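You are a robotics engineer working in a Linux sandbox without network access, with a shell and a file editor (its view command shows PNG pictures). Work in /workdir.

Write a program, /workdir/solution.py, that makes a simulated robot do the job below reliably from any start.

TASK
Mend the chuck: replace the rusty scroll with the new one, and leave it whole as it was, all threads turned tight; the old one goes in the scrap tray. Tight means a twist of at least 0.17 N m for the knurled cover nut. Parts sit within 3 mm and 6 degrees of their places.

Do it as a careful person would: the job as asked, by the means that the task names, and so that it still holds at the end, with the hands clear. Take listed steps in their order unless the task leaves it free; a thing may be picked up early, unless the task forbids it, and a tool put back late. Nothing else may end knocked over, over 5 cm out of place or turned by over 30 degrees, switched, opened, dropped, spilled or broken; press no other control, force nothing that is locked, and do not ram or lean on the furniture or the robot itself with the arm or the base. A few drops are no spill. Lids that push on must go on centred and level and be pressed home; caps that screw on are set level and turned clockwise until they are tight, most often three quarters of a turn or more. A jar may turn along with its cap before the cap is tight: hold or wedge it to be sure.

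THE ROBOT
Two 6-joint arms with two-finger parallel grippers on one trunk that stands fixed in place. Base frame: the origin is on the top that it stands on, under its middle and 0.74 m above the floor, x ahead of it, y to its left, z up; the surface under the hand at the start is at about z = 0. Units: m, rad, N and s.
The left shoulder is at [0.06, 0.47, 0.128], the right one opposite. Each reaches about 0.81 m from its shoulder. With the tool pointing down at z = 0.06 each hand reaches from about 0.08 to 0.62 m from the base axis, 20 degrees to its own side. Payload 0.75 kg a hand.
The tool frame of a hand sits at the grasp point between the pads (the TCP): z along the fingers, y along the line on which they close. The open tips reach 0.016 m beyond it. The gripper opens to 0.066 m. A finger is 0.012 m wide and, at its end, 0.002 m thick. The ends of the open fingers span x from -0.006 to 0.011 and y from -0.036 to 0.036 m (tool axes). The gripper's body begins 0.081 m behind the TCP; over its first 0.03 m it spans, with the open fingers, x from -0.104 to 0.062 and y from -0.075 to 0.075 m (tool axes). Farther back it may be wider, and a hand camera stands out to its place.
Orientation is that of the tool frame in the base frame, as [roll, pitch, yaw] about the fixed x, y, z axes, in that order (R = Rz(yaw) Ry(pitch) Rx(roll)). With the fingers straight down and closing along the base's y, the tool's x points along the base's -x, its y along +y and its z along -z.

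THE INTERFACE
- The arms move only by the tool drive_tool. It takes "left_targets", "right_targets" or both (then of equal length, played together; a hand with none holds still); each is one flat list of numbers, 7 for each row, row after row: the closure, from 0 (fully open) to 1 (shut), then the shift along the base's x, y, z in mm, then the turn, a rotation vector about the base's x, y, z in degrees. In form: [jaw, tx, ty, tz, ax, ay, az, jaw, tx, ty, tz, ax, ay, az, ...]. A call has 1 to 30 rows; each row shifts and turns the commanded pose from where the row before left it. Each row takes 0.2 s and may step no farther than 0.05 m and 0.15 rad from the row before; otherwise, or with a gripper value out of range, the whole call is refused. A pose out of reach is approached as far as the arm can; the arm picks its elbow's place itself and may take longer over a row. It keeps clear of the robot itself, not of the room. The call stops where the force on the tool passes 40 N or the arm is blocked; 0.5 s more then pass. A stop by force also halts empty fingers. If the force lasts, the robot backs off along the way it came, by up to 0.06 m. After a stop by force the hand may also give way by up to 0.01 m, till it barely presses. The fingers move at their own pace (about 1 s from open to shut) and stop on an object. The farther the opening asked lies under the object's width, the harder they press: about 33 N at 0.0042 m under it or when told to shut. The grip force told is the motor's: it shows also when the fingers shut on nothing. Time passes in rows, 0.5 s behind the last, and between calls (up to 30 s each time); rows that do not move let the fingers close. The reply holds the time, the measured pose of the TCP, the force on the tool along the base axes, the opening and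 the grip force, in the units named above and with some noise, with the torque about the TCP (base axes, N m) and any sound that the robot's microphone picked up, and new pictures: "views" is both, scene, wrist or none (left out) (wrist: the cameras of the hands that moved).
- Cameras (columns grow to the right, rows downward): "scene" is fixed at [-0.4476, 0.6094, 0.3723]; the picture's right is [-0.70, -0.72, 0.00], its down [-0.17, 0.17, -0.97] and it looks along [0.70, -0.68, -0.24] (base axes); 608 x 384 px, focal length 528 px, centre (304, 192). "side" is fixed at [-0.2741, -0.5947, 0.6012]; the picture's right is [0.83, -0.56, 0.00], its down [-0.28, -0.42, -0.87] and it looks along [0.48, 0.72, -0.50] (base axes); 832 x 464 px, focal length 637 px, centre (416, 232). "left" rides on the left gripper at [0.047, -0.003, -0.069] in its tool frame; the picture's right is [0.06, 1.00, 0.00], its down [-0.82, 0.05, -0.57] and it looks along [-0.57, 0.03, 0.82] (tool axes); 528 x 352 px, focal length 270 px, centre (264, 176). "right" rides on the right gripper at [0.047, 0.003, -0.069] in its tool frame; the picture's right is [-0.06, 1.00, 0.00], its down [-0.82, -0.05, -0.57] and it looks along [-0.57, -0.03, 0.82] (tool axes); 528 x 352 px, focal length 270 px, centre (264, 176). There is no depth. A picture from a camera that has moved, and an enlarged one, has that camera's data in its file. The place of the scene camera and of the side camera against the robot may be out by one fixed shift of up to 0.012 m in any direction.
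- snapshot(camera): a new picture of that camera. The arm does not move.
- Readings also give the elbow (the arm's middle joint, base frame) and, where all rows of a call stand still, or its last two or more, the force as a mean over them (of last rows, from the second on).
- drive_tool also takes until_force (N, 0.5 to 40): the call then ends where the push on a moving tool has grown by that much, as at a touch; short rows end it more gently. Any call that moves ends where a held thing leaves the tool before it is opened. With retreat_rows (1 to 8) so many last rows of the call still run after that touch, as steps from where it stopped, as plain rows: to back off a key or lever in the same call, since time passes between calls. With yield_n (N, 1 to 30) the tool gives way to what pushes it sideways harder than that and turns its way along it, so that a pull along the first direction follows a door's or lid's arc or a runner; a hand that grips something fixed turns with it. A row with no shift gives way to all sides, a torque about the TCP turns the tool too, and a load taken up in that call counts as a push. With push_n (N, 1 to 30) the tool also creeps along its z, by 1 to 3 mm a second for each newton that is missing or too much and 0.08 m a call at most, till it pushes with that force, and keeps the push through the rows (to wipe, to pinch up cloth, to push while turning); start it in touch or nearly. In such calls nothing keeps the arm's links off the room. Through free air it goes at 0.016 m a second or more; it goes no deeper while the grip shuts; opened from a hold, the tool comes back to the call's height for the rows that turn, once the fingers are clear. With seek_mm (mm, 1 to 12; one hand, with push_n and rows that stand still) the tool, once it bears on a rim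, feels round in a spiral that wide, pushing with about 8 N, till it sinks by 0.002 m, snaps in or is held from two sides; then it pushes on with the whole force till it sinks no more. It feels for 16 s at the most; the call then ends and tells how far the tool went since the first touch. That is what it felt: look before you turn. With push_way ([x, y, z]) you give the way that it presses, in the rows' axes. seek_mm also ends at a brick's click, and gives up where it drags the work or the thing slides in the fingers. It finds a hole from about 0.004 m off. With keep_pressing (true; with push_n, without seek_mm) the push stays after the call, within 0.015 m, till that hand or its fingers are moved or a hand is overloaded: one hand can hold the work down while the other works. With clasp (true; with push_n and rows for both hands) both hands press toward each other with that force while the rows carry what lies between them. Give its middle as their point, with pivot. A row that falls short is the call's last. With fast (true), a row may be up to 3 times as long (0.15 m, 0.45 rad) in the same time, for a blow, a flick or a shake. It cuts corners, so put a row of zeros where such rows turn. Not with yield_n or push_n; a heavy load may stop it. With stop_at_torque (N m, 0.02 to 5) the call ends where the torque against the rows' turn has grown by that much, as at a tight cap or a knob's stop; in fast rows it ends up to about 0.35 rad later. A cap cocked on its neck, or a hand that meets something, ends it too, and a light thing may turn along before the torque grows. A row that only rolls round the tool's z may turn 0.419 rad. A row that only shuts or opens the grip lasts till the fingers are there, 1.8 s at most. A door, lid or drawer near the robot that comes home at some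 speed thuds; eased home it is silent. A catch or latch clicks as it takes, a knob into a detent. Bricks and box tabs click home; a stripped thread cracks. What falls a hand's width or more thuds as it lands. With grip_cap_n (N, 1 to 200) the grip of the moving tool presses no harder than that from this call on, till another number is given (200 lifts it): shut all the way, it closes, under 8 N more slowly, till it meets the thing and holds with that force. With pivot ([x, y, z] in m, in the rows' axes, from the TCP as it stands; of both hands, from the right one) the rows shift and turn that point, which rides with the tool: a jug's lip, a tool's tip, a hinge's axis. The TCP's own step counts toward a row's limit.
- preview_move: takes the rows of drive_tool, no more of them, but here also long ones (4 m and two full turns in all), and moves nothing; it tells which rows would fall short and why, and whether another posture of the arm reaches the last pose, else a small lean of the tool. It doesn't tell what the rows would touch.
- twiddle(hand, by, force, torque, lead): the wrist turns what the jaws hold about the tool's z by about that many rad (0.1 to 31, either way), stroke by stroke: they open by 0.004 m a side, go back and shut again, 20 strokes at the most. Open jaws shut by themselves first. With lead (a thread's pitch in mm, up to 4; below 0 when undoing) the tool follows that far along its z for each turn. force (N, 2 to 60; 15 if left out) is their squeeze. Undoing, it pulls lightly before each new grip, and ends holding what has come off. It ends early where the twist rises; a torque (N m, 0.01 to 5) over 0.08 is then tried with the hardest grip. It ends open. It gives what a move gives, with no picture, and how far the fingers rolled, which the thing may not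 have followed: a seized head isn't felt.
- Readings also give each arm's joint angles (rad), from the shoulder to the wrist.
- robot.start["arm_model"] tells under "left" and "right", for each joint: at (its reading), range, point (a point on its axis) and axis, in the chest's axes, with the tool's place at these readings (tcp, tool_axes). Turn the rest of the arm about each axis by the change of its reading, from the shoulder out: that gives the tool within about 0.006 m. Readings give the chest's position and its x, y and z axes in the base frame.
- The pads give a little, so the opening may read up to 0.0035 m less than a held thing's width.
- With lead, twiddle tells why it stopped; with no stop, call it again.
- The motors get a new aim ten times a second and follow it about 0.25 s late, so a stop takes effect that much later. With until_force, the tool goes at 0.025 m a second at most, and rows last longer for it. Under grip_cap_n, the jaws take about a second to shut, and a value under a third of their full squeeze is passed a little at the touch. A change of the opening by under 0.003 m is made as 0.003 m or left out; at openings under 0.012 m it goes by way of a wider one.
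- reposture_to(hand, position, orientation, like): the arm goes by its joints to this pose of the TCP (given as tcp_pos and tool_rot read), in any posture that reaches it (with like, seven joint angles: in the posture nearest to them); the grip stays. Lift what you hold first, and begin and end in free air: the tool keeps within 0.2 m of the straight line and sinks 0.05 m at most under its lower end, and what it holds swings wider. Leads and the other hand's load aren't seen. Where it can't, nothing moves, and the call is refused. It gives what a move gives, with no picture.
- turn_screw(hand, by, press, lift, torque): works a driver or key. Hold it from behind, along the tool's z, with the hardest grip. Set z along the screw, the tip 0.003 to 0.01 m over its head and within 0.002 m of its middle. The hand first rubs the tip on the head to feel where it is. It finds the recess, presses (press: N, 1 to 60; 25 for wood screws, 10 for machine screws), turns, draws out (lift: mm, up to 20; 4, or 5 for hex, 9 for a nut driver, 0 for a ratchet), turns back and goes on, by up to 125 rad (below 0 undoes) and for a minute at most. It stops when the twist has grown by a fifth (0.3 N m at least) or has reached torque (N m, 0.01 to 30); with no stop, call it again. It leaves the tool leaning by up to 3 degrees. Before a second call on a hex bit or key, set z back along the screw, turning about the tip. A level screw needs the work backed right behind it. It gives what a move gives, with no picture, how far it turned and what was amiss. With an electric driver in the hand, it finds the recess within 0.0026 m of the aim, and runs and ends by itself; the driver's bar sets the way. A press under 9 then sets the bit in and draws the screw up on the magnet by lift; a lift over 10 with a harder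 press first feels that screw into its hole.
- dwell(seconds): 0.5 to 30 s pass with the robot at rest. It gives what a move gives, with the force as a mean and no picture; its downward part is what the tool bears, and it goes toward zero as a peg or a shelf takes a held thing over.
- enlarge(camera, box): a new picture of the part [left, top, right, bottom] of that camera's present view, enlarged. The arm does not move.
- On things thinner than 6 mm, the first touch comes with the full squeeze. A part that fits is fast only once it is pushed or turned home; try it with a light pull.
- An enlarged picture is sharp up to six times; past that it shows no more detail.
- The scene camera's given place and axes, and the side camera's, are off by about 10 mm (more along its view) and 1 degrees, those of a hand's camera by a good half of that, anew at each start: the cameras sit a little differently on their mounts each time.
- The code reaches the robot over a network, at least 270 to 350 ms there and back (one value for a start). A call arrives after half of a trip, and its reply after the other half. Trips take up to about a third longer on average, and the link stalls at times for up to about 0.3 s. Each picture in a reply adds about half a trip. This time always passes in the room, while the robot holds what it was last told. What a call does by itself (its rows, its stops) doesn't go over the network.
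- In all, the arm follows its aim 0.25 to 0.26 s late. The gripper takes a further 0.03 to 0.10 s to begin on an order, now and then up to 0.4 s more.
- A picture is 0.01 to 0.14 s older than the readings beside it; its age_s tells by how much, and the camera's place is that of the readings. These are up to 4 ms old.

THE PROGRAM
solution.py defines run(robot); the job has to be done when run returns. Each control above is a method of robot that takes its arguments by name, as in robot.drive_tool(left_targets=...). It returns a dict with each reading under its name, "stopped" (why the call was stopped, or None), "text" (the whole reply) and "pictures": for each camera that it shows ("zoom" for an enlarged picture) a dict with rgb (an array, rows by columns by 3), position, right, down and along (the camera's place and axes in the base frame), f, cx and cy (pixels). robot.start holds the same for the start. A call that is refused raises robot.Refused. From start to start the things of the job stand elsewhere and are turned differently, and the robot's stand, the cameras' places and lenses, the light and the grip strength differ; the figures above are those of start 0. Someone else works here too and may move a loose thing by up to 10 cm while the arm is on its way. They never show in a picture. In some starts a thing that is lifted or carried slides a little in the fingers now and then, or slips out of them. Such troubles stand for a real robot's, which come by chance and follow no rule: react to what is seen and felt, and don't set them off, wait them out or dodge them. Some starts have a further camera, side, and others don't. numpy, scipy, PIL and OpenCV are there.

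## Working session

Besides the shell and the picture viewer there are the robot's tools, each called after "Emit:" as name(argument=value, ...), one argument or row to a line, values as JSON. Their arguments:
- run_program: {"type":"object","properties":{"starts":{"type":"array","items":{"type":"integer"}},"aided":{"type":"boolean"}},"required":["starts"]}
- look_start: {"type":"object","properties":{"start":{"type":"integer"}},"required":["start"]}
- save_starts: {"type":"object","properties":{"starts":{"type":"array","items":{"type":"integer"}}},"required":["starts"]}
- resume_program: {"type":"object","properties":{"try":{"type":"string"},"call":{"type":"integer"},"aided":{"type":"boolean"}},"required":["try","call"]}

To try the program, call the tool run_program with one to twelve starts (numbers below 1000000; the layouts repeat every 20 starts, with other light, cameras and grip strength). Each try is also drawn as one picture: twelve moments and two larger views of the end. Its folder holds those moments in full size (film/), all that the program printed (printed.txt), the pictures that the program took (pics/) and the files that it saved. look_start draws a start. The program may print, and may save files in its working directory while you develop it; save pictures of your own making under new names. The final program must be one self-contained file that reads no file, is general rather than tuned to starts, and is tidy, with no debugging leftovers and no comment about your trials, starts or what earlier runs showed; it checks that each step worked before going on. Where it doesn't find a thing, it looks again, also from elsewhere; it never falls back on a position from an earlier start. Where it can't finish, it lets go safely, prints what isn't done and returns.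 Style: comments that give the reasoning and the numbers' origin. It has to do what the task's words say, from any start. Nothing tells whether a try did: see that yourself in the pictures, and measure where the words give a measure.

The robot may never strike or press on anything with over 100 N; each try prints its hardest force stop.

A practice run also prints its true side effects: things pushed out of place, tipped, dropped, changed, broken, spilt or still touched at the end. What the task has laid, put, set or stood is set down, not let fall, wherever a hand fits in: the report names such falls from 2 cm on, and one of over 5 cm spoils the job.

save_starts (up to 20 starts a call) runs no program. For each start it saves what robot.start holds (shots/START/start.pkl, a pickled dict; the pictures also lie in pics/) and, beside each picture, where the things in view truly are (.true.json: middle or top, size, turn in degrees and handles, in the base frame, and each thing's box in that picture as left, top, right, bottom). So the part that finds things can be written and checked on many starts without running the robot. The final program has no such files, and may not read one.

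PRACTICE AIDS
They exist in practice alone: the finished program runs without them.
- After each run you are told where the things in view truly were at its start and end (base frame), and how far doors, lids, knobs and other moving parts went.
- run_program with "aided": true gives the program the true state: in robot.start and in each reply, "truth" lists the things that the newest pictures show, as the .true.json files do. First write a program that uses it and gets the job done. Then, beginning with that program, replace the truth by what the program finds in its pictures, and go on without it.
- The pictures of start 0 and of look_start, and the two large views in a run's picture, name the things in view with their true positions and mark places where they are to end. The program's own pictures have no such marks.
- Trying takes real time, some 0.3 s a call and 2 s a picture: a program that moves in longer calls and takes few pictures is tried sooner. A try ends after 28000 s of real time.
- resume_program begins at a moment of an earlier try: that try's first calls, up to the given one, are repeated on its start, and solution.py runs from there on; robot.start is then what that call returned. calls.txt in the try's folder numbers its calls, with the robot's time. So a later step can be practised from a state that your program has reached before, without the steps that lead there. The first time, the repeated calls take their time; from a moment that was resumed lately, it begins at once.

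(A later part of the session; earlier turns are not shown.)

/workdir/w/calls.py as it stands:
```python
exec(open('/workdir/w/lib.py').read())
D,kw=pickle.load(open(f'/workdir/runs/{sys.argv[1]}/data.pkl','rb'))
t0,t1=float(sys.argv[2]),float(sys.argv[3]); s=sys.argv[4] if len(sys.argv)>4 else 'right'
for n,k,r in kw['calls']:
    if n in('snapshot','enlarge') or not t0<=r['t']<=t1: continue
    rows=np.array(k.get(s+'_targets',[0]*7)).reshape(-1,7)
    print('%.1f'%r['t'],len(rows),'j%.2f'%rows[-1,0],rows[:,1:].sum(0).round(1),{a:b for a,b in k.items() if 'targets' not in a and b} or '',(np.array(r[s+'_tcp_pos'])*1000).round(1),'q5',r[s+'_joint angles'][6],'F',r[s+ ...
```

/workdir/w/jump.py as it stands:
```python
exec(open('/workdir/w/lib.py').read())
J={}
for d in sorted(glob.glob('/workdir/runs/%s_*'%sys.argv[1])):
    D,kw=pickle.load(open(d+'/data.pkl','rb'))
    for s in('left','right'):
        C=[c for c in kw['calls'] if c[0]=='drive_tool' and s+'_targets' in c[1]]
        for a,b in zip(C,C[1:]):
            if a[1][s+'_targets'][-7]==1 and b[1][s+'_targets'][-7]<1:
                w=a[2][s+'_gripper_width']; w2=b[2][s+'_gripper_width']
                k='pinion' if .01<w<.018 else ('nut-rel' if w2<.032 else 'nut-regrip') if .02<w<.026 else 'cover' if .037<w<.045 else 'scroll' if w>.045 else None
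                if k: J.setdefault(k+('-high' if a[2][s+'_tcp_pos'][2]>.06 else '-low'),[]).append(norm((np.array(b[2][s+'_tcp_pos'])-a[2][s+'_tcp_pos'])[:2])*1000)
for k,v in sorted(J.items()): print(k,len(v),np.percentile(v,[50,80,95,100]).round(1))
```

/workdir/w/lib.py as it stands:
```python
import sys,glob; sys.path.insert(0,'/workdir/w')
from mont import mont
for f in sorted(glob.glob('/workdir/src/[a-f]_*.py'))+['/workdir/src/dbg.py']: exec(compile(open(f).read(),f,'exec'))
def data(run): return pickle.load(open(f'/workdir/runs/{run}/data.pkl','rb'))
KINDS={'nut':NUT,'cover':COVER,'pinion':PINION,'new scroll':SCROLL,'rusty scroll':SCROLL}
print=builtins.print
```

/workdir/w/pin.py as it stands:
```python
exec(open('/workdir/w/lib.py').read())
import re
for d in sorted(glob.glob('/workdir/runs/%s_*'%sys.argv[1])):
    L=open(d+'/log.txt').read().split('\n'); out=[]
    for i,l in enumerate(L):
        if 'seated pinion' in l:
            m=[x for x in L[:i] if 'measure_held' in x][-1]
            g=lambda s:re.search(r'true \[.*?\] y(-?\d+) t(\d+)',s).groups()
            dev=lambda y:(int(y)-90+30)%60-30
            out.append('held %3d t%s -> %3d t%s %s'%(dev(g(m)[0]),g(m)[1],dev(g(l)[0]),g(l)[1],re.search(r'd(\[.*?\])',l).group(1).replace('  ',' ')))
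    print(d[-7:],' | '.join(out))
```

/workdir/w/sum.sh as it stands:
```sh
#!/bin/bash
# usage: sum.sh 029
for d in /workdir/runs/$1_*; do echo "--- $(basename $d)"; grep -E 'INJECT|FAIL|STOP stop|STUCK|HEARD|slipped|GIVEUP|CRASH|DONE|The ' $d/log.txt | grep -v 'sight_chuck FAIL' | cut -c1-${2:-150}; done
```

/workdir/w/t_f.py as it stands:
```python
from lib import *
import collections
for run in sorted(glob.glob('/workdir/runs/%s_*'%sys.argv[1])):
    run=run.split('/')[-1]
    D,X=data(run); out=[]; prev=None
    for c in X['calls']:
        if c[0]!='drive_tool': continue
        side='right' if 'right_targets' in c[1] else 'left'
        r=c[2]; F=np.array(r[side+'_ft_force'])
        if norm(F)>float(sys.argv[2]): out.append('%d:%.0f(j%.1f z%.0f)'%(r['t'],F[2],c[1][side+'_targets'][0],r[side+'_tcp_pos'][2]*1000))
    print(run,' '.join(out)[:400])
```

Emit:
run_program(
  starts=[69,70,71,73,75,76,78,79,82,86,92,112],
  aided=true,
)

```text
start 69: the program ran to its end; ended at 1919 s after 1205 calls; force stops 0; side effects: none; picture: runs/039_start69/film.png
truly, at the start (base frame, m): new scroll middle [0.18, -0.218, 0.016], turned -102.0 degrees; green back cover middle [0.17, 0.0, 0.1], turned -90.0 degrees; bevel pinion middle [0.226, 0.0, 0.077], turned 89.0 degrees; bevel pinion middle [0.142, 0.049, 0.077], turned -150.0 degrees; bevel pinion middle [0.142, -0.049, 0.077], turned 151.0 degrees; knurled cover nut middle [0.198, -0.048, 0.1], turned -90.0 degrees; knurled cover nut middle [0.198, 0.048, 0.1], turned -90.0 degrees; knurled cover nut middle [0.114, 0.0, 0.1], turned -90.0 degrees; scrap top [0.2, 0.28, 0.004], turned -90.0 degrees; leaflet middle [0.447, 0.054, 0.133], turned -79.0 degrees; scrap tray middle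 [0.2, 0.28, 0.016], turned -90.0 degrees; box of nitrile gloves middle [0.53, 0.48, 0.033], turned -85.0 degrees
truly, at the end (base frame, m): new scroll middle [0.17, 0.0, 0.071], turned -68.0 degrees; green back cover middle [0.17, 0.001, 0.1], turned -90.0 degrees; bevel pinion middle [0.227, 0.0, 0.077], turned -90.0 degrees; bevel pinion middle [0.142, 0.05, 0.077], turned 30.0 degrees; bevel pinion middle [0.142, -0.049, 0.077], turned 150.0 degrees; knurled cover nut middle [0.198, -0.048, 0.1], turned -119.0 degrees; knurled cover nut middle [0.198, 0.048, 0.1], turned -125.0 degrees; knurled cover nut middle [0.114, 0.0, 0.1], turned -84.0 degrees; rusty scroll middle [0.202, 0.283, 0.02], turned -63.0 degrees; scrap top [0.2, 0.28, 0.004], turned -90.0 degrees; scrap tray middle [0.2, 0.28, 0.016], turned -90.0 degrees; lid middle [0.55, -0.56, 0.153], turned -90.0 degrees; box of nitrile gloves middle [0.53, 0.48, 0.033], turned -85.0 degrees; penetrating oil can middle [0.55, -0.56, 0.081], turned -90.0 degrees
DONE 1785s real, 33 cpu

start 70: the program ran to its end; ended at 2000 s after 1230 calls; force stops 0; side effects: none; picture: runs/039_start70/film.png
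truly, at the start (base frame, m): new scroll middle [0.214, -0.189, 0.016], turned 118.0 degrees; green back cover middle [0.17, 0.0, 0.1], turned -90.0 degrees; bevel pinion middle [0.226, 0.0, 0.077], turned 89.0 degrees; bevel pinion middle [0.142, 0.049, 0.077], turned -150.0 degrees; bevel pinion middle [0.142, -0.049, 0.077], turned 151.0 degrees; knurled cover nut middle [0.198, -0.048, 0.1], turned -90.0 degrees; knurled cover nut middle [0.198, 0.048, 0.1], turned -90.0 degrees; knurled cover nut middle [0.114, 0.0, 0.1], turned -90.0 degrees; scrap top [0.2, 0.28, 0.004], turned -90.0 degrees; leaflet middle [0.472, 0.085, 0.133], turned -102.0 degrees; scrap tray middle [0.2, 0.28, 0.016], turned -90.0 degrees
truly, at the end (base frame, m): new scroll middle [0.17, 0.001, 0.071], turned 173.0 degrees; green back cover middle [0.17, 0.001, 0.1], turned -89.0 degrees; bevel pinion middle [0.227, 0.001, 0.077], turned 91.0 degrees; bevel pinion middle [0.142, 0.05, 0.077], turned -150.0 degrees; bevel pinion middle [0.142, -0.049, 0.077], turned 150.0 degrees; knurled cover nut middle [0.198, -0.048, 0.1], turned 164.0 degrees; knurled cover nut middle [0.198, 0.048, 0.1], turned -4.0 degrees; knurled cover nut middle [0.114, 0.0, 0.1], turned -111.0 degrees; rusty scroll middle [0.206, 0.286, 0.02], turned -63.0 degrees; scrap top [0.2, 0.28, 0.004], turned -90.0 degrees; scrap tray middle [0.2, 0.28, 0.016], turned -90.0 degrees; box of nitrile gloves middle [0.53, 0.48, 0.033], turned -85.0 degrees; leaflet middle [0.472, 0.085, 0.133], turned -102.0 degrees
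DONE 1911s real, 35 cpu

start 71: the program ran to its end; ended at 1905 s after 1180 calls; force stops 0; side effects: none; picture: runs/039_start71/film.png
truly, at the start (base frame, m): new scroll middle [0.098, -0.245, 0.016], turned -179.0 degrees; green back cover middle [0.17, 0.0, 0.1], turned -90.0 degrees; bevel pinion middle [0.226, 0.0, 0.077], turned 89.0 degrees; bevel pinion middle [0.142, 0.049, 0.077], turned -150.0 degrees; bevel pinion middle [0.142, -0.049, 0.077], turned 151.0 degrees; knurled cover nut middle [0.198, -0.048, 0.1], turned -90.0 degrees; knurled cover nut middle [0.198, 0.048, 0.1], turned -90.0 degrees; knurled cover nut middle [0.114, 0.0, 0.1], turned -90.0 degrees; scrap top [0.2, 0.28, 0.004], turned -90.0 degrees; leaflet middle [0.431, -0.058, 0.133], turned -73.0 degrees; scrap tray middle [0.2, 0.28, 0.016], turned -90.0 degrees; box of nitrile gloves middle [0.53, 0.48, 0.033], turned -85.0 degrees
truly, at the end (base frame, m): new scroll middle [0.17, 0.0, 0.071], turned -83.0 degrees; green back cover middle [0.17, 0.001, 0.1], turned -90.0 degrees; bevel pinion middle [0.227, 0.001, 0.077], turned -89.0 degrees; bevel pinion middle [0.141, 0.049, 0.077], turned -149.0 degrees; bevel pinion middle [0.142, -0.049, 0.077], turned 150.0 degrees; knurled cover nut middle [0.198, -0.048, 0.1], turned -106.0 degrees; knurled cover nut middle [0.198, 0.048, 0.1], turned -152.0 degrees; knurled cover nut middle [0.114, 0.0, 0.1], turned -92.0 degrees; rusty scroll middle [0.207, 0.28, 0.02], turned -63.0 degrees; scrap top [0.199, 0.277, 0.004], turned -90.0 degrees; scrap tray middle [0.199, 0.277, 0.016], turned -90.0 degrees; lid middle [0.55, -0.56, 0.153], turned -90.0 degrees; box of nitrile gloves middle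 [0.53, 0.48, 0.033], turned -85.0 degrees; penetrating oil can middle [0.55, -0.56, 0.081], turned -90.0 degrees; leaflet middle [0.431, -0.058, 0.133], turned -73.0 degrees
DONE 1788s real, 35 cpu

start 73: the program ran to its end; ended at 1934 s after 1171 calls; force stops 0; side effects: none; picture: runs/039_start73/film.png
truly, at the start (base frame, m): new scroll middle [0.116, -0.3, 0.016], turned 123.0 degrees; green back cover middle [0.17, 0.0, 0.1], turned -90.0 degrees; bevel pinion middle [0.226, 0.0, 0.077], turned 89.0 degrees; bevel pinion middle [0.142, 0.049, 0.077], turned -150.0 degrees; bevel pinion middle [0.142, -0.049, 0.077], turned 151.0 degrees; knurled cover nut middle [0.198, -0.048, 0.1], turned -90.0 degrees; knurled cover nut middle [0.198, 0.048, 0.1], turned -90.0 degrees; knurled cover nut middle [0.114, 0.0, 0.1], turned -90.0 degrees; scrap top [0.2, 0.28, 0.004], turned -90.0 degrees; leaflet middle [0.473, -0.019, 0.133], turned -98.0 degrees; scrap tray middle [0.2, 0.28, 0.016], turned -90.0 degrees
truly, at the end (base frame, m): new scroll middle [0.17, 0.0, 0.071], turned 34.0 degrees; green back cover middle [0.17, 0.001, 0.1], turned -90.0 degrees; bevel pinion middle [0.227, 0.0, 0.077], turned 90.0 degrees; bevel pinion middle [0.142, 0.05, 0.077], turned -150.0 degrees; bevel pinion middle [0.142, -0.049, 0.077], turned 150.0 degrees; knurled cover nut middle [0.198, -0.048, 0.1], turned -115.0 degrees; knurled cover nut middle [0.198, 0.048, 0.1], turned -3.0 degrees; knurled cover nut middle [0.114, 0.0, 0.1], turned -86.0 degrees; rusty scroll middle [0.209, 0.282, 0.02], turned -69.0 degrees; scrap top [0.2, 0.28, 0.004], turned -90.0 degrees; scrap tray middle [0.2, 0.28, 0.016], turned -90.0 degrees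; box of nitrile gloves middle [0.53, 0.48, 0.033], turned -85.0 degrees; lid middle [0.55, -0.56, 0.153], turned -90.0 degrees; penetrating oil can middle [0.55, -0.56, 0.081], turned -90.0 degrees
DONE 1810s real, 37 cpu

start 75: the program ran to its end; ended at 1946 s after 1192 calls; force stops 0; side effects: none; picture: runs/039_start75/film.png
truly, at the start (base frame, m): new scroll middle [0.244, -0.27, 0.016], turned 144.0 degrees; green back cover middle [0.17, -0.1, 0.1], turned -90.0 degrees; bevel pinion middle [0.226, -0.1, 0.077], turned 89.0 degrees; bevel pinion middle [0.142, -0.051, 0.077], turned -150.0 degrees; bevel pinion middle [0.142, -0.149, 0.077], turned 151.0 degrees; knurled cover nut middle [0.198, -0.148, 0.1], turned -90.0 degrees; knurled cover nut middle [0.198, -0.052, 0.1], turned -90.0 degrees; knurled cover nut middle [0.114, -0.1, 0.1], turned -90.0 degrees; scrap top [0.2, 0.18, 0.004], turned -90.0 degrees; leaflet middle [0.434, -0.15, 0.133], turned -89.0 degrees; box of nitrile gloves middle [0.53, 0.38, 0.033], turned -85.0 degrees; scrap tray middle [0.2, 0.18, 0.016], turned -90.0 degrees
truly, at the end (base frame, m): new scroll middle [0.17, -0.1, 0.071], turned -170.0 degrees; green back cover middle [0.171, -0.1, 0.1], turned -90.0 degrees; bevel pinion middle [0.227, -0.1, 0.077], turned 90.0 degrees; bevel pinion middle [0.142, -0.05, 0.077], turned -151.0 degrees; bevel pinion middle [0.142, -0.15, 0.077], turned 150.0 degrees; knurled cover nut middle [0.198, -0.148, 0.1], turned 168.0 degrees; knurled cover nut middle [0.198, -0.052, 0.1], turned 141.0 degrees; knurled cover nut middle [0.114, -0.1, 0.1], turned -116.0 degrees; rusty scroll middle [0.206, 0.177, 0.02], turned -76.0 degrees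; scrap top [0.199, 0.177, 0.004], turned -90.0 degrees; scrap tray middle [0.199, 0.177, 0.016], turned -90.0 degrees; leaflet middle [0.434, -0.15, 0.133], turned -89.0 degrees; box of nitrile gloves middle [0.53, 0.38, 0.033], turned -85.0 degrees; lid middle [0.55, -0.66, 0.153], turned -90.0 degrees
The nut slipped out of the fingers.
DONE 1862s real, 36 cpu

start 76: the program ran to its end; ended at 1954 s after 1230 calls; force stops 0; side effects: none; picture: runs/039_start76/film.png
truly, at the start (base frame, m): new scroll middle [0.223, -0.261, 0.016], turned -87.0 degrees; green back cover middle [0.17, -0.05, 0.1], turned -90.0 degrees; bevel pinion middle [0.226, -0.05, 0.077], turned 89.0 degrees; bevel pinion middle [0.142, -0.001, 0.077], turned -150.0 degrees; bevel pinion middle [0.142, -0.099, 0.077], turned 151.0 degrees; knurled cover nut middle [0.198, -0.098, 0.1], turned -90.0 degrees; knurled cover nut middle [0.198, -0.002, 0.1], turned -90.0 degrees; knurled cover nut middle [0.114, -0.05, 0.1], turned -90.0 degrees; scrap top [0.2, 0.23, 0.004], turned -90.0 degrees; leaflet middle [0.439, -0.028, 0.133], turned -102.0 degrees; scrap tray middle [0.2, 0.23, 0.016], turned -90.0 degrees
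truly, at the end (base frame, m): new scroll middle [0.17, -0.05, 0.071], turned -44.0 degrees; green back cover middle [0.17, -0.05, 0.1], turned -89.0 degrees; bevel pinion middle [0.227, -0.05, 0.077], turned 90.0 degrees; bevel pinion middle [0.142, 0.0, 0.077], turned -150.0 degrees; bevel pinion middle [0.142, -0.099, 0.077], turned 150.0 degrees; knurled cover nut middle [0.198, -0.098, 0.1], turned 147.0 degrees; knurled cover nut middle [0.198, -0.002, 0.1], turned -91.0 degrees; knurled cover nut middle [0.114, -0.05, 0.1], turned -126.0 degrees; rusty scroll middle [0.202, 0.227, 0.02], turned -70.0 degrees; scrap top [0.2, 0.23, 0.004], turned -90.0 degrees; scrap tray middle [0.2, 0.23, 0.016], turned -90.0 degrees; box of nitrile gloves middle [0.53, 0.43, 0.033], turned -85.0 degrees; lid middle [0.55, -0.61, 0.153], turned -90.0 degrees; penetrating oil can middle [0.55, -0.61, 0.081], turned -90.0 degrees; leaflet middle [0.439, -0.028, 0.133], turned -102.0 degrees
The nut slipped out of the fingers.
DONE 1915s real, 36 cpu

start 78: the program ran to its end; ended at 2092 s after 1225 calls; force stops 0; side effects: none; picture: runs/039_start78/film.png
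truly, at the start (base frame, m): new scroll middle [0.18, -0.22, 0.016], turned -99.0 degrees; green back cover middle [0.17, 0.0, 0.1], turned -90.0 degrees; bevel pinion middle [0.226, 0.0, 0.077], turned 89.0 degrees; bevel pinion middle [0.142, 0.049, 0.077], turned -150.0 degrees; bevel pinion middle [0.142, -0.049, 0.077], turned 151.0 degrees; knurled cover nut middle [0.198, -0.048, 0.1], turned -90.0 degrees; knurled cover nut middle [0.198, 0.048, 0.1], turned -90.0 degrees; knurled cover nut middle [0.114, 0.0, 0.1], turned -90.0 degrees; scrap top [0.2, 0.28, 0.004], turned -90.0 degrees; leaflet middle [0.421, 0.057, 0.133], turned -85.0 degrees; scrap tray middle [0.2, 0.28, 0.016], turned -90.0 degrees
truly, at the end (base frame, m): new scroll middle [0.17, 0.0, 0.071], turned -45.0 degrees; green back cover middle [0.17, 0.0, 0.1], turned -90.0 degrees; bevel pinion middle [0.227, 0.0, 0.077], turned 90.0 degrees; bevel pinion middle [0.142, 0.05, 0.077], turned -150.0 degrees; bevel pinion middle [0.142, -0.049, 0.077], turned 150.0 degrees; knurled cover nut middle [0.198, -0.048, 0.1], turned -45.0 degrees; knurled cover nut middle [0.198, 0.048, 0.1], turned -113.0 degrees; knurled cover nut middle [0.114, 0.0, 0.1], turned 144.0 degrees; rusty scroll middle [0.205, 0.284, 0.02], turned -68.0 degrees; scrap top [0.2, 0.28, 0.004], turned -90.0 degrees; scrap tray middle [0.2, 0.28, 0.016], turned -90.0 degrees; lid middle [0.55, -0.56, 0.153], turned -90.0 degrees; box of nitrile gloves middle [0.53, 0.48, 0.033], turned -85.0 degrees; leaflet middle [0.421, 0.057, 0.133], turned -85.0 degrees; penetrating oil can middle [0.55, -0.56, 0.081], turned -90.0 degrees
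DONE 1934s real, 39 cpu

start 79: the program ran to its end; ended at 1957 s after 1224 calls; force stops 0; side effects: none; picture: runs/039_start79/film.png
truly, at the start (base frame, m): new scroll middle [0.175, -0.273, 0.016], turned -128.0 degrees; green back cover middle [0.17, 0.0, 0.1], turned -90.0 degrees; bevel pinion middle [0.226, 0.0, 0.077], turned 89.0 degrees; bevel pinion middle [0.142, 0.049, 0.077], turned -150.0 degrees; bevel pinion middle [0.142, -0.049, 0.077], turned 151.0 degrees; knurled cover nut middle [0.198, -0.048, 0.1], turned -90.0 degrees; knurled cover nut middle [0.198, 0.048, 0.1], turned -90.0 degrees; knurled cover nut middle [0.114, 0.0, 0.1], turned -90.0 degrees; scrap top [0.2, 0.28, 0.004], turned -90.0 degrees; leaflet middle [0.468, 0.065, 0.133], turned -76.0 degrees; scrap tray middle [0.2, 0.28, 0.016], turned -90.0 degrees
truly, at the end (base frame, m): new scroll middle [0.17, 0.0, 0.071], turned -94.0 degrees; green back cover middle [0.169, -0.001, 0.1], turned -90.0 degrees; bevel pinion middle [0.227, -0.001, 0.077], turned 89.0 degrees; bevel pinion middle [0.142, 0.05, 0.077], turned -150.0 degrees; bevel pinion middle [0.141, -0.049, 0.077], turned 149.0 degrees; knurled cover nut middle [0.198, -0.048, 0.1], turned -107.0 degrees; knurled cover nut middle [0.198, 0.048, 0.1], turned -92.0 degrees; knurled cover nut middle [0.114, 0.0, 0.1], turned -123.0 degrees; rusty scroll middle [0.207, 0.286, 0.02], turned -63.0 degrees; scrap top [0.2, 0.28, 0.004], turned -90.0 degrees; scrap tray middle [0.2, 0.28, 0.016], turned -90.0 degrees; lid middle [0.55, -0.56, 0.153], turned -90.0 degrees; box of nitrile gloves middle [0.53, 0.48, 0.033], turned -85.0 degrees; penetrating oil can middle [0.55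, -0.56, 0.081], turned -90.0 degrees; leaflet middle [0.468, 0.065, 0.133], turned -76.0 degrees
DONE 1838s real, 34 cpu

start 82: the program ran to its end; ended at 1887 s after 1173 calls; force stops 0; side effects: none; picture: runs/039_start82/film.png
truly, at the start (base frame, m): new scroll middle [0.183, -0.228, 0.016], turned 120.0 degrees; green back cover middle [0.17, 0.0, 0.1], turned -90.0 degrees; bevel pinion middle [0.226, 0.0, 0.077], turned 89.0 degrees; bevel pinion middle [0.142, 0.049, 0.077], turned -150.0 degrees; bevel pinion middle [0.142, -0.049, 0.077], turned 151.0 degrees; knurled cover nut middle [0.198, -0.048, 0.1], turned -90.0 degrees; knurled cover nut middle [0.198, 0.048, 0.1], turned -90.0 degrees; knurled cover nut middle [0.114, 0.0, 0.1], turned -90.0 degrees; scrap top [0.2, 0.28, 0.004], turned -90.0 degrees; leaflet middle [0.413, -0.043, 0.133], turned -99.0 degrees; scrap tray middle [0.2, 0.28, 0.016], turned -90.0 degrees
truly, at the end (base frame, m): new scroll middle [0.17, 0.0, 0.071], turned 174.0 degrees; green back cover middle [0.17, -0.001, 0.1], turned -90.0 degrees; bevel pinion middle [0.227, 0.001, 0.077], turned -90.0 degrees; bevel pinion middle [0.142, 0.049, 0.077], turned -150.0 degrees; bevel pinion middle [0.141, -0.049, 0.077], turned 150.0 degrees; knurled cover nut middle [0.198, -0.048, 0.1], turned -8.0 degrees; knurled cover nut middle [0.198, 0.048, 0.1], turned -144.0 degrees; knurled cover nut middle [0.114, 0.0, 0.1], turned 171.0 degrees; rusty scroll middle [0.205, 0.283, 0.02], turned -68.0 degrees; scrap top [0.2, 0.28, 0.004], turned -90.0 degrees; scrap tray middle [0.2, 0.28, 0.016], turned -90.0 degrees; lid middle [0.55, -0.56, 0.153], turned -90.0 degrees; box of nitrile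 gloves middle [0.53, 0.48, 0.033], turned -85.0 degrees; penetrating oil can middle [0.55, -0.56, 0.081], turned -90.0 degrees; leaflet middle [0.413, -0.043, 0.133], turned -99.0 degrees
DONE 1773s real, 35 cpu

start 86: the program ran to its end; ended at 1976 s after 1162 calls; force stops 0; side effects: none; picture: runs/039_start86/film.png
truly, at the start (base frame, m): new scroll middle [0.197, -0.258, 0.016], turned -77.0 degrees; green back cover middle [0.17, -0.05, 0.1], turned -90.0 degrees; bevel pinion middle [0.226, -0.05, 0.077], turned 89.0 degrees; bevel pinion middle [0.142, -0.001, 0.077], turned -150.0 degrees; bevel pinion middle [0.142, -0.099, 0.077], turned 151.0 degrees; knurled cover nut middle [0.198, -0.098, 0.1], turned -90.0 degrees; knurled cover nut middle [0.198, -0.002, 0.1], turned -90.0 degrees; knurled cover nut middle [0.115, -0.05, 0.1], turned -90.0 degrees; scrap top [0.2, 0.23, 0.004], turned -90.0 degrees; leaflet middle [0.457, -0.157, 0.133], turned -109.0 degrees; scrap tray middle [0.2, 0.23, 0.016], turned -90.0 degrees; box of nitrile gloves middle [0.53, 0.43, 0.033], turned -85.0 degrees
truly, at the end (base frame, m): new scroll middle [0.17, -0.05, 0.071], turned -51.0 degrees; green back cover middle [0.171, -0.049, 0.1], turned -90.0 degrees; bevel pinion middle [0.227, -0.05, 0.077], turned 90.0 degrees; bevel pinion middle [0.142, 0.0, 0.077], turned -150.0 degrees; bevel pinion middle [0.142, -0.099, 0.077], turned 150.0 degrees; knurled cover nut middle [0.198, -0.098, 0.1], turned 165.0 degrees; knurled cover nut middle [0.198, -0.002, 0.1], turned -4.0 degrees; knurled cover nut middle [0.115, -0.05, 0.1], turned -86.0 degrees; rusty scroll middle [0.205, 0.23, 0.02], turned -74.0 degrees; scrap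 top [0.199, 0.229, 0.004], turned -90.0 degrees; scrap tray middle [0.199, 0.229, 0.016], turned -90.0 degrees; box of nitrile gloves middle [0.53, 0.43, 0.033], turned -85.0 degrees; leaflet middle [0.457, -0.157, 0.133], turned -109.0 degrees; lid middle [0.55, -0.61, 0.153], turned -90.0 degrees
The new scroll slipped out of the fingers.
DONE 1883s real, 36 cpu

start 92: the program ran to its end; ended at 1925 s after 1169 calls; force stops 0; side effects: none; picture: runs/039_start92/film.png
truly, at the start (base frame, m): new scroll middle [0.16, -0.34, 0.016], turned 170.0 degrees; green back cover middle [0.12, -0.1, 0.1], turned -90.0 degrees; bevel pinion middle [0.176, -0.1, 0.077], turned 89.0 degrees; bevel pinion middle [0.092, -0.051, 0.077], turned -150.0 degrees; bevel pinion middle [0.092, -0.149, 0.077], turned 151.0 degrees; knurled cover nut middle [0.148, -0.148, 0.1], turned -90.0 degrees; knurled cover nut middle [0.148, -0.052, 0.1], turned -90.0 degrees; knurled cover nut middle [0.065, -0.1, 0.1], turned -90.0 degrees; scrap top [0.15, 0.18, 0.004], turned -90.0 degrees; lid middle [0.5, -0.66, 0.153], turned -90.0 degrees; box of nitrile gloves middle [0.48, 0.38, 0.033], turned -85.0 degrees; penetrating oil can middle [0.5, -0.66, 0.081], turned -90.0 degrees; leaflet middle [0.351, -0.187, 0.133], turned -95.0 degrees
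truly, at the end (base frame, m): new scroll middle [0.12, -0.1, 0.071], turned -166.0 degrees; green back cover middle [0.12, -0.099, 0.1], turned -90.0 degrees; bevel pinion middle [0.177, -0.1, 0.077], turned 90.0 degrees; bevel pinion middle [0.092, -0.053, 0.077], turned -146.0 degrees; bevel pinion middle [0.091, -0.149, 0.077], turned 150.0 degrees; knurled cover nut middle [0.148, -0.148, 0.1], turned -26.0 degrees; knurled cover nut middle [0.148, -0.052, 0.1], turned -146.0 degrees; knurled cover nut middle [0.065, -0.1, 0.1], turned 56.0 degrees; rusty scroll middle [0.155, 0.18, 0.02], turned -86.0 degrees; scrap top [0.15, 0.18, 0.004], turned -90.0 degrees; leaflet middle [0.351, -0.187, 0.133], turned -95.0 degrees; box of nitrile gloves middle [0.48, 0.38, 0.033], turned -85.0 degrees; scrap tray middle [0.15, 0.18, 0.016], turned -90.0 degrees
DONE 1823s real, 44 cpu

start 112: the program ran to its end; ended at 1951 s after 1176 calls; force stops 0; side effects: none; picture: runs/039_start112/film.png
truly, at the start (base frame, m): new scroll middle [0.16, -0.34, 0.016], turned 170.0 degrees; green back cover middle [0.12, -0.1, 0.1], turned -90.0 degrees; bevel pinion middle [0.176, -0.1, 0.077], turned 89.0 degrees; bevel pinion middle [0.092, -0.051, 0.077], turned -150.0 degrees; bevel pinion middle [0.092, -0.149, 0.077], turned 151.0 degrees; knurled cover nut middle [0.148, -0.148, 0.1], turned -90.0 degrees; knurled cover nut middle [0.148, -0.052, 0.1], turned -90.0 degrees; knurled cover nut middle [0.065, -0.1, 0.1], turned -90.0 degrees; scrap top [0.15, 0.18, 0.004], turned -90.0 degrees; box of nitrile gloves middle [0.48, 0.38, 0.033], turned -85.0 degrees; leaflet middle [0.351, -0.187, 0.133], turned -95.0 degrees; lid middle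 [0.5, -0.66, 0.153], turned -90.0 degrees; penetrating oil can middle [0.5, -0.66, 0.081], turned -90.0 degrees
truly, at the end (base frame, m): new scroll middle [0.12, -0.1, 0.071], turned -166.0 degrees; green back cover middle [0.12, -0.1, 0.1], turned -90.0 degrees; bevel pinion middle [0.177, -0.099, 0.077], turned 90.0 degrees; bevel pinion middle [0.092, -0.051, 0.077], turned -148.0 degrees; bevel pinion middle [0.091, -0.149, 0.077], turned -30.0 degrees; knurled cover nut middle [0.148, -0.148, 0.1], turned 128.0 degrees; knurled cover nut middle [0.148, -0.052, 0.1], turned 136.0 degrees; knurled cover nut middle [0.065, -0.1, 0.1], turned 49.0 degrees; rusty scroll middle [0.152, 0.183, 0.02], turned -86.0 degrees; scrap top [0.15, 0.179, 0.004], turned -90.0 degrees; leaflet middle [0.351, -0.187, 0.133], turned -95.0 degrees; box of nitrile gloves middle [0.48, 0.38, 0.033], turned -85.0 degrees; scrap tray middle [0.15, 0.179, 0.016], turned -90.0 degrees; lid middle [0.5, -0.66, 0.153], turned -90.0 degrees; penetrating oil can middle [0.5, -0.66, 0.081], turned -90.0 degrees
The rusty scroll slipped out of the fingers.
The nut slipped out of the fingers.
DONE 1836s real, 46 cpu
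```

```bash
cd /workdir && w/sum.sh 039 150 | grep -v -E 'DONE'; python3 w/pin.py 039 | tail -14 | cut -c1-200; python3 w/jump.py 039 | tail -14| cut -c1-200; cd w; python3 t_f.py 039 25
```

```text
--- 039_start112
  947 #541    STOP stopped in row 1 (left hand): the held thing left the tool; the commanded pose is now the measured one
  947 #541  The rusty scroll slipped out of the fingers.
 1749 #1053    STOP stopped in row 10 (right hand): the held thing left the tool; the commanded pose is now the measured one
 1749 #1053  The nut slipped out of the fingers.
--- 039_start69
--- 039_start70
--- 039_start71
--- 039_start73
--- 039_start75
 1742 #1071  The nut slipped out of the fingers.
--- 039_start76
 1749 #1105    STOP stopped in row 10 (right hand): the held thing left the tool; the commanded pose is now the measured one
 1749 #1105  The nut slipped out of the fingers.
--- 039_start78
 1861 #1093   inspect nut FAIL pic73 s0.25/101 [103.9 -152.0 -0.0 y125 t0.0] true [ 194 -140    8] y149 t0 d
--- 039_start79
  255 #133     descend FAIL e[ 0.4 -0.6 -4.9 -0.4  0.3  0.1] F[ 4.4 13.5  0.6]
--- 039_start82
--- 039_start86
 1030 #579   STOP stopped in row 11 (right hand): the held thing left the tool; the commanded pose is now the measured one
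 1030 #579  The new scroll slipped out of the fingers.
--- 039_start92
tart112 held  -1 t90 ->   0 t90 [-1.9 -0.5 -0.4] | held -15 t90 ->   2 t90 [-0.1 1.5 -1.6] | held  -1 t90 ->   0 t90 [-0. -0.2 -0.8]
start69 held  -2 t90 ->   0 t90 [-1. -0.6 -0.8] | held  -1 t91 ->   0 t90 [-1.2 0.5 -1.1] | held   0 t90 ->   0 t90 [ 0.3 0.2 -1. ]
start70 held  -2 t90 ->   1 t90 [-0.3 1.3 -1.3] | held   5 t91 ->   0 t90 [-0.6 0.1 -1.6] | held   5 t89 ->   0 t90 [ 0.1 0.2 -1.3]
start71 held   0 t90 ->   1 t90 [-1.4 -1. -0.5] | held   3 t91 ->   1 t90 [-0.6 -0.3 -1.6] | held   0 t90 ->   0 t90 [-0.8 -0.3 -1.1]
start73 held   2 t90 ->   0 t90 [-1.4 0.1 -0.7] | held   2 t91 ->   0 t90 [-0.6 0.4 -1.6] | held   1 t90 ->   0 t90 [ 0.7 0.2 -0.4]
start75 held   1 t90 ->   0 t90 [ 0.2 -0.6 -0.7] | held   0 t90 ->  -1 t90 [-1.6 0. -0.7] | held   0 t90 ->   0 t90 [-0.4 -0.1 -0.5]
start76 held   0 t90 ->   0 t90 [-1.3 0.1 -0.6] | held   1 t90 ->   0 t90 [-0.4 1.1 -1.6] | held   0 t90 ->   0 t90 [ 0.7 -0.2 -1.5]
start78 held   1 t90 ->   0 t90 [-1.1 -0.2 -0.9] | held   1 t90 ->   0 t90 [-0.6 -0.2 -1.7] | held   0 t90 ->   0 t90 [ 1.3 0.5 -0.9]
start79 held  -2 t89 ->  -1 t90 [-0.8 -0.1 -0.9] | held  10 t91 ->   0 t90 [-0.7 0.8 -1.3] | held   3 t89 ->  -1 t90 [ 0.2 -0.2 -1.4]
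start82 held  16 t85 ->   0 t90 [-0.8 -1.5 -0.6] | held   1 t91 ->   0 t90 [-0.2 0.4 -1.1] | held  -2 t90 ->   0 t90 [ 0.4 -0.3 -1.7]
start86 held   1 t90 ->   0 t90 [-0.3 -0.1 -1.4] | held   2 t91 ->   0 t90 [-1.  0.6 -0.8] | held   1 t89 ->   0 t90 [ 0.4 -0.1 -1.2]
start92 held   1 t90 ->   0 t90 [-2.1 -0.7 -0.7] | held -12 t87 ->   4 t90 [ 0.6 0.6 -1.2] | held   3 t89 ->   0 t90 [ 0.1 0.5 -1.1]
cover-high 12 [0.9 1.4 1.7 1.9]
cover-low 12 [0.4 1.  1.5 1.8]
nut-regrip-high 541 [0.6 1.3 2.4 9.8]
nut-regrip-low 1 [1. 1. 1. 1.]
nut-rel-low 36 [0.5 1.2 1.8 2.6]
pinion-high 36 [2.2 4.4 6.6 7.2]
pinion-low 36 [0.5 0.9 1.9 2.3]
scroll-high 12 [1.5 2.  2.8 3.4]
scroll-low 12 [0.6 1.1 1.3 1.4]
039_start112 
039_start69 
039_start70 
039_start71 
039_start73 
039_start75 
039_start76 786:22(j0.5 z16)
039_start78 
039_start79 
039_start82 
039_start86 803:26(j0.5 z18)
039_start92 
```

```bash
cd /workdir && awk '$1>=1190 && $1<=1400' runs/039_start92/log.txt | cut -c1-170; grep -h tighten runs/039_*/log.txt | cut -c1-130 | head -40
```

```text
 1194 #723   measure_held pic56 s0.84/45 rel [-18.1  -0.2  10.1] -0.1 [79.1 -149.9 126.1 y63 t0.4] true [  93 -152  127] y153 t89
 1210 #737   touch e[ 0.8 -0.3 -0.8] F[0.3 0.  2.8]
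 1214 #741   touch e F[ 1.1  2.8 11.1]
 1214 #741  enter ok
 1220 #746  seated pinion ok pic57 s0.71/91 d[ 0.1  0.5 -1.1] true [  91 -149   77] y150 t90
 1220 #746  == 14 cover cp call 746
 1232 #750   inspect cover ok pic58 s0.84/177 [242.8 -488.3 2.3 y-151 t1.2] true [ 242 -494   12] y117 t0 d[1.2 0.3 2.3]
 1244 #762    measure_held pic59 s0.95/153 rel [ 2.4 -0.1 21.9] 0.3 [242.7 -487.5 23.7 y-151 t0.8] true [ 242 -493   34] y117 t0
 1255 #765   measure_held pic60 s0.92/153 rel [ 2.4 -0.1 22. ] 0.3 [104.5 -100.8 117.3 y2 t1.2] true [ 121 -102  129] y-90 t1
 1270 #779   touch e[ 0.5  1.3 -0.2] F[-0.3 -1.2 14. ]
 1270 #779  enter ok
 1276 #784  seated cover ok pic61 s0.83/178 d[ 0.3  1.  -0.4] true [120 -99 100] y-90 t0
 1276 #784  == 15 nut cp call 784
 1282 #787   inspect nut ok pic62 s0.79/104 [160.6 -239.7 0.4 y46 t0.1] true [ 170 -244    8] y63 t0 d[-0.1  1.1  0.4]
 1295 #799    measure_held pic63 s0.76/76 rel [-0.5  0.1 16.2] 1.3 [159.8 -240.7 24.1 y46 t1.4] true [ 170 -244   30] y63 t0
 1304 #802    measure_held pic64 s0.71/76 rel [-1.  -0.  16.6] 2.0 [128.2 -48.8 120.0 y-140 t0.2] true [146 -52 127] y-123 t2
 1322 #819    touch e[1.1 0.8 1. ] F[ 1.2  1.2 10.1]
 1340 #821    touch e F[-2.3 -5.2 12.9]
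 1340 #822    measure_held pic65 s0.78/76 rel [-0.9 -0.  16.1] 2.9 [130.2 -48.1 99.0 y-139 t0.8] true [148 -52 106] y-123 t0
 1340 #822   enter ok
 1348 #825   holds_down ok [-0.1  0.1  0.2] [ -1.8  -5.4 -13.1]
 1530 #915   tighten drag 0.12 Tz [0.07, 0.07, 0.31, 0.33, 0.3, 0.35, 0.4, 0.44, 0.49]
 1720 #1033   tighten drag 0.09 Tz [0.01, -0.02, 0.21, 0.36, 0.42, 0.38, 0.39, 0.3, 0.32]
 1941 #1171   tighten drag 0.09 Tz [0.03, 0.03, 0.41, 0.4, 0.38, 0.31, 0.33, 0.32, 0.28]
 1504 #946   tighten drag 0.08 Tz [0.03, 0.04, 0.26, 0.36, 0.4, 0.43, 0.39, 0.36, 0.4]
 1710 #1075   tighten drag 0.11 Tz [0.05, -0.04, 0.37, 0.41, 0.34, 0.34, 0.33, 0.28, 0.4]
 1910 #1200   tighten drag 0.11 Tz [-0.11, 0.01, 0.4, 0.43, 0.35, 0.31, 0.29, 0.27, 0.26]
 1553 #957   tighten drag 0.08 Tz [0.09, 0.08, 0.34, 0.36, 0.29, 0.23, 0.29, 0.32, 0.46]
 1766 #1088   tighten drag 0.09 Tz [-0.04, -0.08, 0.37, 0.4, 0.35, 0.26, 0.24, 0.31, 0.37]
 1990 #1225   tighten drag 0.10 Tz [0.09, 0.09, 0.23, 0.27, 0.35, 0.4, 0.4, 0.36, 0.35]
 1462 #926   tighten drag 0.10 Tz [0.11, 0.01, 0.33, 0.31, 0.27, 0.29, 0.26, 0.41, 0.31]
 1678 #1050   tighten drag 0.09 Tz [-0.09, -0.08, 0.3, 0.3, 0.37, 0.35, 0.36, 0.37, 0.28]
 1895 #1175   tighten drag 0.13 Tz [-0.11, -0.06, 0.31, 0.24, 0.26, 0.37, 0.45, 0.41, 0.43]
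 1514 #918   tighten drag 0.12 Tz [-0.08, -0.07, 0.35, 0.34, 0.25, 0.33, 0.39, 0.43, 0.44]
 1715 #1038   tighten drag 0.14 Tz [0.03, 0.07, 0.4, 0.32, 0.24, 0.33, 0.33, 0.41, 0.41]
 1924 #1166   tighten drag 0.10 Tz [-0.1, -0.11, 0.33, 0.31, 0.27, 0.3, 0.41, 0.51, 0.4]
 1510 #932   tighten drag 0.10 Tz [-0.03, 0.0, 0.38, 0.41, 0.44, 0.44, 0.39, 0.15, 0.28]
 1714 #1052   tighten drag 0.08 Tz [-0.08, -0.04, 0.44, 0.44, 0.44, 0.42, 0.38, 0.32, 0.35]
 1936 #1187   tighten drag 0.09 Tz [-0.01, 0.01, 0.35, 0.32, 0.27, 0.3, 0.33, 0.34, 0.44]
 1495 #951   tighten drag 0.13 Tz [-0.02, 0.09, 0.41, 0.39, 0.26, 0.24, 0.31, 0.34, 0.4]
 1718 #1083   tighten drag 0.11 Tz [0.07, -0.01, 0.36, 0.33, 0.29, 0.23, 0.34, 0.41, 0.5]
 1944 #1225   tighten drag 0.12 Tz [0.05, 0.04, 0.45, 0.45, 0.43, 0.39, 0.36, 0.35, 0.28]
 1609 #956   tighten drag 0.07 Tz [-0.09, -0.07, 0.4, 0.31, 0.33, 0.2, 0.24, 0.28, 0.36]
 1851 #1087   tighten drag 0.10 Tz [0.06, 0.02, 0.36, 0.28, 0.25, 0.29, 0.38, 0.4, 0.42]
 2082 #1220   tighten drag 0.10 Tz [0.02, -0.01, 0.27, 0.27, 0.3, 0.33, 0.43, 0.39, 0.42]
 1520 #963   tighten drag 0.11 Tz [0.07, 0.07, 0.36, 0.39, 0.37, 0.28, 0.27, 0.3, 0.36]
 1737 #1092   tighten drag 0.12 Tz [-0.08, -0.1, 0.33, 0.28, 0.26, 0.26, 0.35, 0.42, 0.41]
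 1947 #1219   tighten drag 0.13 Tz [0.0, -0.01, 0.28, 0.28, 0.26, 0.24, 0.3, 0.4, 0.4]
 1469 #924   tighten drag 0.10 Tz [-0.01, 0.0, 0.3, 0.34, 0.4, 0.37, 0.38, 0.36, 0.29]
 1676 #1048   tighten drag 0.12 Tz [-0.09, -0.1, 0.3, 0.28, 0.28, 0.31, 0.38, 0.46, 0.4]
 1877 #1168   tighten drag 0.11 Tz [0.06, 0.11, 0.37, 0.37, 0.35, 0.34, 0.21, 0.36, 0.43]
 1560 #921   tighten drag 0.09 Tz [-0.07, -0.03, 0.33, 0.32, 0.31, 0.28, 0.34, 0.41, 0.44]
 1753 #1037   tighten drag 0.08 Tz [-0.07, 0.01, 0.41, 0.38, 0.32, 0.26, 0.3, 0.37, 0.41]
 1966 #1157   tighten drag 0.11 Tz [-0.14, -0.05, 0.28, 0.37, 0.41, 0.39, 0.38, 0.33, 0.34]
 1490 #908   tighten drag 0.08 Tz [0.0, -0.07, 0.23, 0.27, 0.38, 0.4, 0.35, 0.35, 0.31]
 1690 #1031   tighten drag 0.07 Tz [0.02, 0.04, 0.32, 0.26, 0.31, 0.22, 0.33, 0.35, 0.4]
 1915 #1164   tighten drag 0.12 Tz [-0.04, 0.11, 0.47, 0.43, 0.35, 0.29, 0.27, 0.28, 0.34]
```

```bash
cd /workdir && cat w/pin.py; awk '$1>=1090 && $1<=1175' runs/039_start92/log.txt | cut -c1-170; python3 w/calls.py 039_start92 1120 1165 | cut -c1-150
```

```text
exec(open('/workdir/w/lib.py').read())
import re
for d in sorted(glob.glob('/workdir/runs/%s_*'%sys.argv[1])):
    L=open(d+'/log.txt').read().split('\n'); out=[]
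    for i,l in enumerate(L):
        if 'seated pinion' in l:
            m=[x for x in L[:i] if 'measure_held' in x][-1]
            g=lambda s:re.search(r'true \[.*?\] y(-?\d+) t(\d+)',s).groups()
            dev=lambda y:(int(y)-90+30)%60-30
            out.append('held %3d t%s -> %3d t%s %s'%(dev(g(m)[0]),g(m)[1],dev(g(l)[0]),g(l)[1],re.search(r'd(\[.*?\])',l).group(1).replace('  ',' ')))
    print(d[-7:],' | '.join(out))
 1092 #652   touch e F[-1.7  3.4 10.7]
 1092 #652  enter ok
 1098 #657  seated pinion ok pic49 s0.64/91 d[-2.1 -0.7 -0.7] true [ 177 -100   77] y90 t90
 1098 #657  == 12 pinion cp call 657
 1105 #660   inspect pinion ok pic50 s0.92/90 [-26.9 -201.0 6.8 y137 t2.7] true [ -14 -199    9] y56 t93 d[-1.9 -1.2 -2.4]
 1119 #673    measure_held pic51 s0.98/45 rel [-17.5  -0.4   9.5] 0.2 [-25.6 -200.2 28.9 y137 t2.7] true [ -13 -199   31] y55 t93
 1132 #676   measure_held pic52 s0.69/48 rel [-18.9  -0.3  12.6] 0.1 [74.6 -55.8 208.8 y-58 t0.1] true [ 93 -55 212] y-162 t87
 1153 #695   touch e[ 0.2  0.7 -1.1] F[ 0.  -3.   2.7]
 1158 #700   touch e F[ 2.2 -2.3  9.9]
 1158 #700  enter ok
 1163 #705  seated pinion ok pic53 s0.52/90 d[ 0.6  0.6 -1.2] true [ 92 -53  77] y-146 t90
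 1163 #705  == 13 pinion cp call 705
1126.7 30 j1.00 [ 175.9  143.6   95.7   -4.9    5.7 -133.5]  [170.4 -64.1 130.1] q5 1.246 F [-0.9, -6.3, -1.3] Tz 0.06 w 0.0146 32.7  
1131.8 22 j1.00 [-88.9  25.9  88.   -1.    2.5 -60.8]  [ 78.6 -35.1 217.7] q5 2.538 F [-1.0, -8.1, -4.4] Tz 0.06 w 0.0146 33.2  
1134.1 4 j1.00 [ -0.8   2.3 -81.1  -0.6   0.1   0.1]  [ 79.6 -29.6 140.3] q5 2.545 F [-0.1, 0.4, 1.7] Tz 0.05 w 0.0146 32.8  
1135.1 1 j1.00 [-1.7 -2.1 -9.3 -0.   0.   0.7]  [ 77.9 -31.5 131.8] q5 2.545 F [1.2, 0.4, 1.3] Tz -0.02 w 0.0146 32.8  
1136.1 1 j1.00 [ 0.  -0.3 -9.5  0.1  0.   0.4]  [ 77.7 -31.7 122.2] q5 2.534 F [-0.6, 0.5, 1.3] Tz -0.04 w 0.0146 33.3  
1137.1 1 j1.00 [ 0.7  0.1 -5.4 -0.  -0.2 -0.3]  [ 77.8 -32.3 116.6] q5 2.532 F [0.3, 0.1, 2.2] Tz -0.07 w 0.0146 32.9  
1138.1 1 j1.00 [ 0.1  1.1 -2.6  0.1 -0.1 -0.2]  [ 78.3 -32.2 112.9] q5 2.536 F [0.7, -2.7, 0.9] Tz 0.01 w 0.0146 33.3  
1139.1 1 j1.00 [ 0.6  0.2 -1.9  0.3  0.3  0. ]  [ 78.  -30.7 110.9] q5 2.536 F [0.2, 2.4, 1.3] Tz 0.01 w 0.0146 32.6  
1140.2 1 j1.00 [-0.1 -1.3  0.1 -0.3  0.2 -0.1]  [ 76.4 -32.3 110.6] q5 2.534 F [-1.4, -3.8, -0.9] Tz -0.09 w 0.0146 32.8  
1141.2 1 j1.00 [ 1.5  0.4  0.3  0.2 -0.3 -0.2]  [ 76.8 -32.2 110.8] q5 2.534 F [-0.2, -1.2, 1.1] Tz -0.04 w 0.0146 32.8  
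1142.2 1 j1.00 [ 1.1  0.1  0.2  0.1 -0.1 -0.2]  [ 77.3 -31.4 110.2] q5 2.534 F [-0.8, 4.2, 0.1] Tz 0.01 w 0.0146 32.1  
1143.3 1 j1.00 [ 0.   2.2  3.8  0.4  0.2 -0.3]  [ 77.8 -31.6 111.4] q5 2.534 F [-0.7, -5.0, -3.1] Tz 0.05 w 0.0146 32.7  
1144.3 1 j1.00 [-1.9 -1.5 -7.2 -0.6 -0.2  0.3]  [ 78.9 -30.8 109.7] q5 2.539 F [0.7, 0.6, 0.7] Tz 0.11 w 0.0146 33.4  
1145.3 1 j1.00 [-1.3 -0.7 -3.  -0.2  0.2  0.3]  [ 78.8 -32.6 105.7] q5 2.541 F [-1.0, 0.0, 1.5] Tz 0.02 w 0.0146 32.8  
1146.3 1 j1.00 [-0.9  0.8 -3.7  0.1  0.1  0.3]  [ 78.7 -31.5 102.3] q5 2.538 F [-0.2, 0.7, 1.5] Tz -0.04 w 0.0146 33.3  
1147.3 1 j1.00 [-0.8 -0.6 -3.9 -0.2  0.   0.2]  [ 77.3 -31.9 100.1] q5 2.531 F [0.0, 1.0, 1.8] Tz -0.05 w 0.0146 32.7  
1148.4 1 j1.00 [ 0.6 -0.2 -3.  -0.1 -0.3 -0.2]  [ 78.1 -31.4  98.1] q5 2.529 F [0.8, 0.8, 3.8] Tz 0.01 w 0.0146 33.1  
1149.4 1 j1.00 [-0.2 -0.1 -3.  -0.1 -0.1 -0.2]  [ 78.2 -31.4  96.4] q5 2.531 F [0.0, -0.6, 5.7] Tz 0.09 w 0.0146 33.0  
1150.4 1 j1.00 [-0.2 -0.9 -3.  -0.2 -0.1 -0.2]  [ 77.8 -31.4  93.4] q5 2.531 F [1.0, 3.7, 6.6] Tz 0.1 w 0.0146 33.3  
1151.6 1 j1.00 [ 0.1  0.2 -3.  -0.1 -0.  -0.2]  [ 77.9 -31.3  91.2] q5 2.538 F [0.4, 2.7, 5.7] Tz 0.11 w 0.0146 33.2  
1152.6 1 j1.00 [ 0.   1.1  0.8 -0.2  0.   0.3]  [ 78.1 -31.6  88.9] q5 2.538 F [0.0, -3.0, 2.7] Tz 0.1 w 0.0146 32.8  
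1153.7 1 j1.00 [-2.5  2.4 -0.8 -0.   0.3 -0.3]  [ 78.4 -33.3  84.2] q5 2.545 F [1.6, -6.2, -0.7] Tz 0.04 w 0.0146 33.5  
1154.7 1 j1.00 [-2.3  4.2  8.9  1.6  0.1  0.4]  [ 78.4 -32.6  86.1] q5 2.545 F [2.3, -7.9, -3.5] Tz 0.01 w 0.0146 33.1  
1155.7 1 j1.00 [ -0.2  -4.5 -12.7  -1.5   0.1  -0. ]  [ 78.3 -32.9  84.5] q5 2.543 F [3.4, -3.6, 3.5] Tz 0.03 w 0.0146 33.1  
1156.7 1 j1.00 [ 0.6  0.2 -3.   0.  -0.3 -0.2]  [ 79.3 -33.5  81.1] q5 2.543 F [1.8, -2.9, 3.0] Tz 0.02 w 0.0146 33.0  
1157.7 1 j1.00 [-1.1  0.8 -3.   0.3  0.1 -0.1]  [ 79.6 -33.2  77.9] q5 2.553 F [2.2, -2.3, 9.9] Tz 0.07 w 0.0146 32.6  
1159.1 2 j0.70 [0. 0. 0. 0. 0. 0.]  [ 73.4 -31.1  76.2] q5 2.55 F [0.0, -2.6, 1.2] Tz -0.05 w 0.0196 0.1  
1160.8 4 j0.70 [0. 0. 0. 0. 0. 0.]  [ 73.3 -31.   76. ] q5 2.55 F [0.4, -2.7, 1.2] Tz -0.02 w 0.0195 0.0  
1162.2 2 j0.45 [0. 0. 0. 0. 0. 0.]  [ 73.  -31.   75.9] q5 2.548 F [-0.6, -3.6, 0.8] Tz -0.05 w 0.0355 0.1  
1163.4 2 j0.45 [ 0.   2.4 42.3  0.9 -0.   0.1]  [ 72.4 -28.8 106.3] q5 2.555 F [0.3, 1.3, -3.9] Tz 0.08 w 0.0355 0.1  
```

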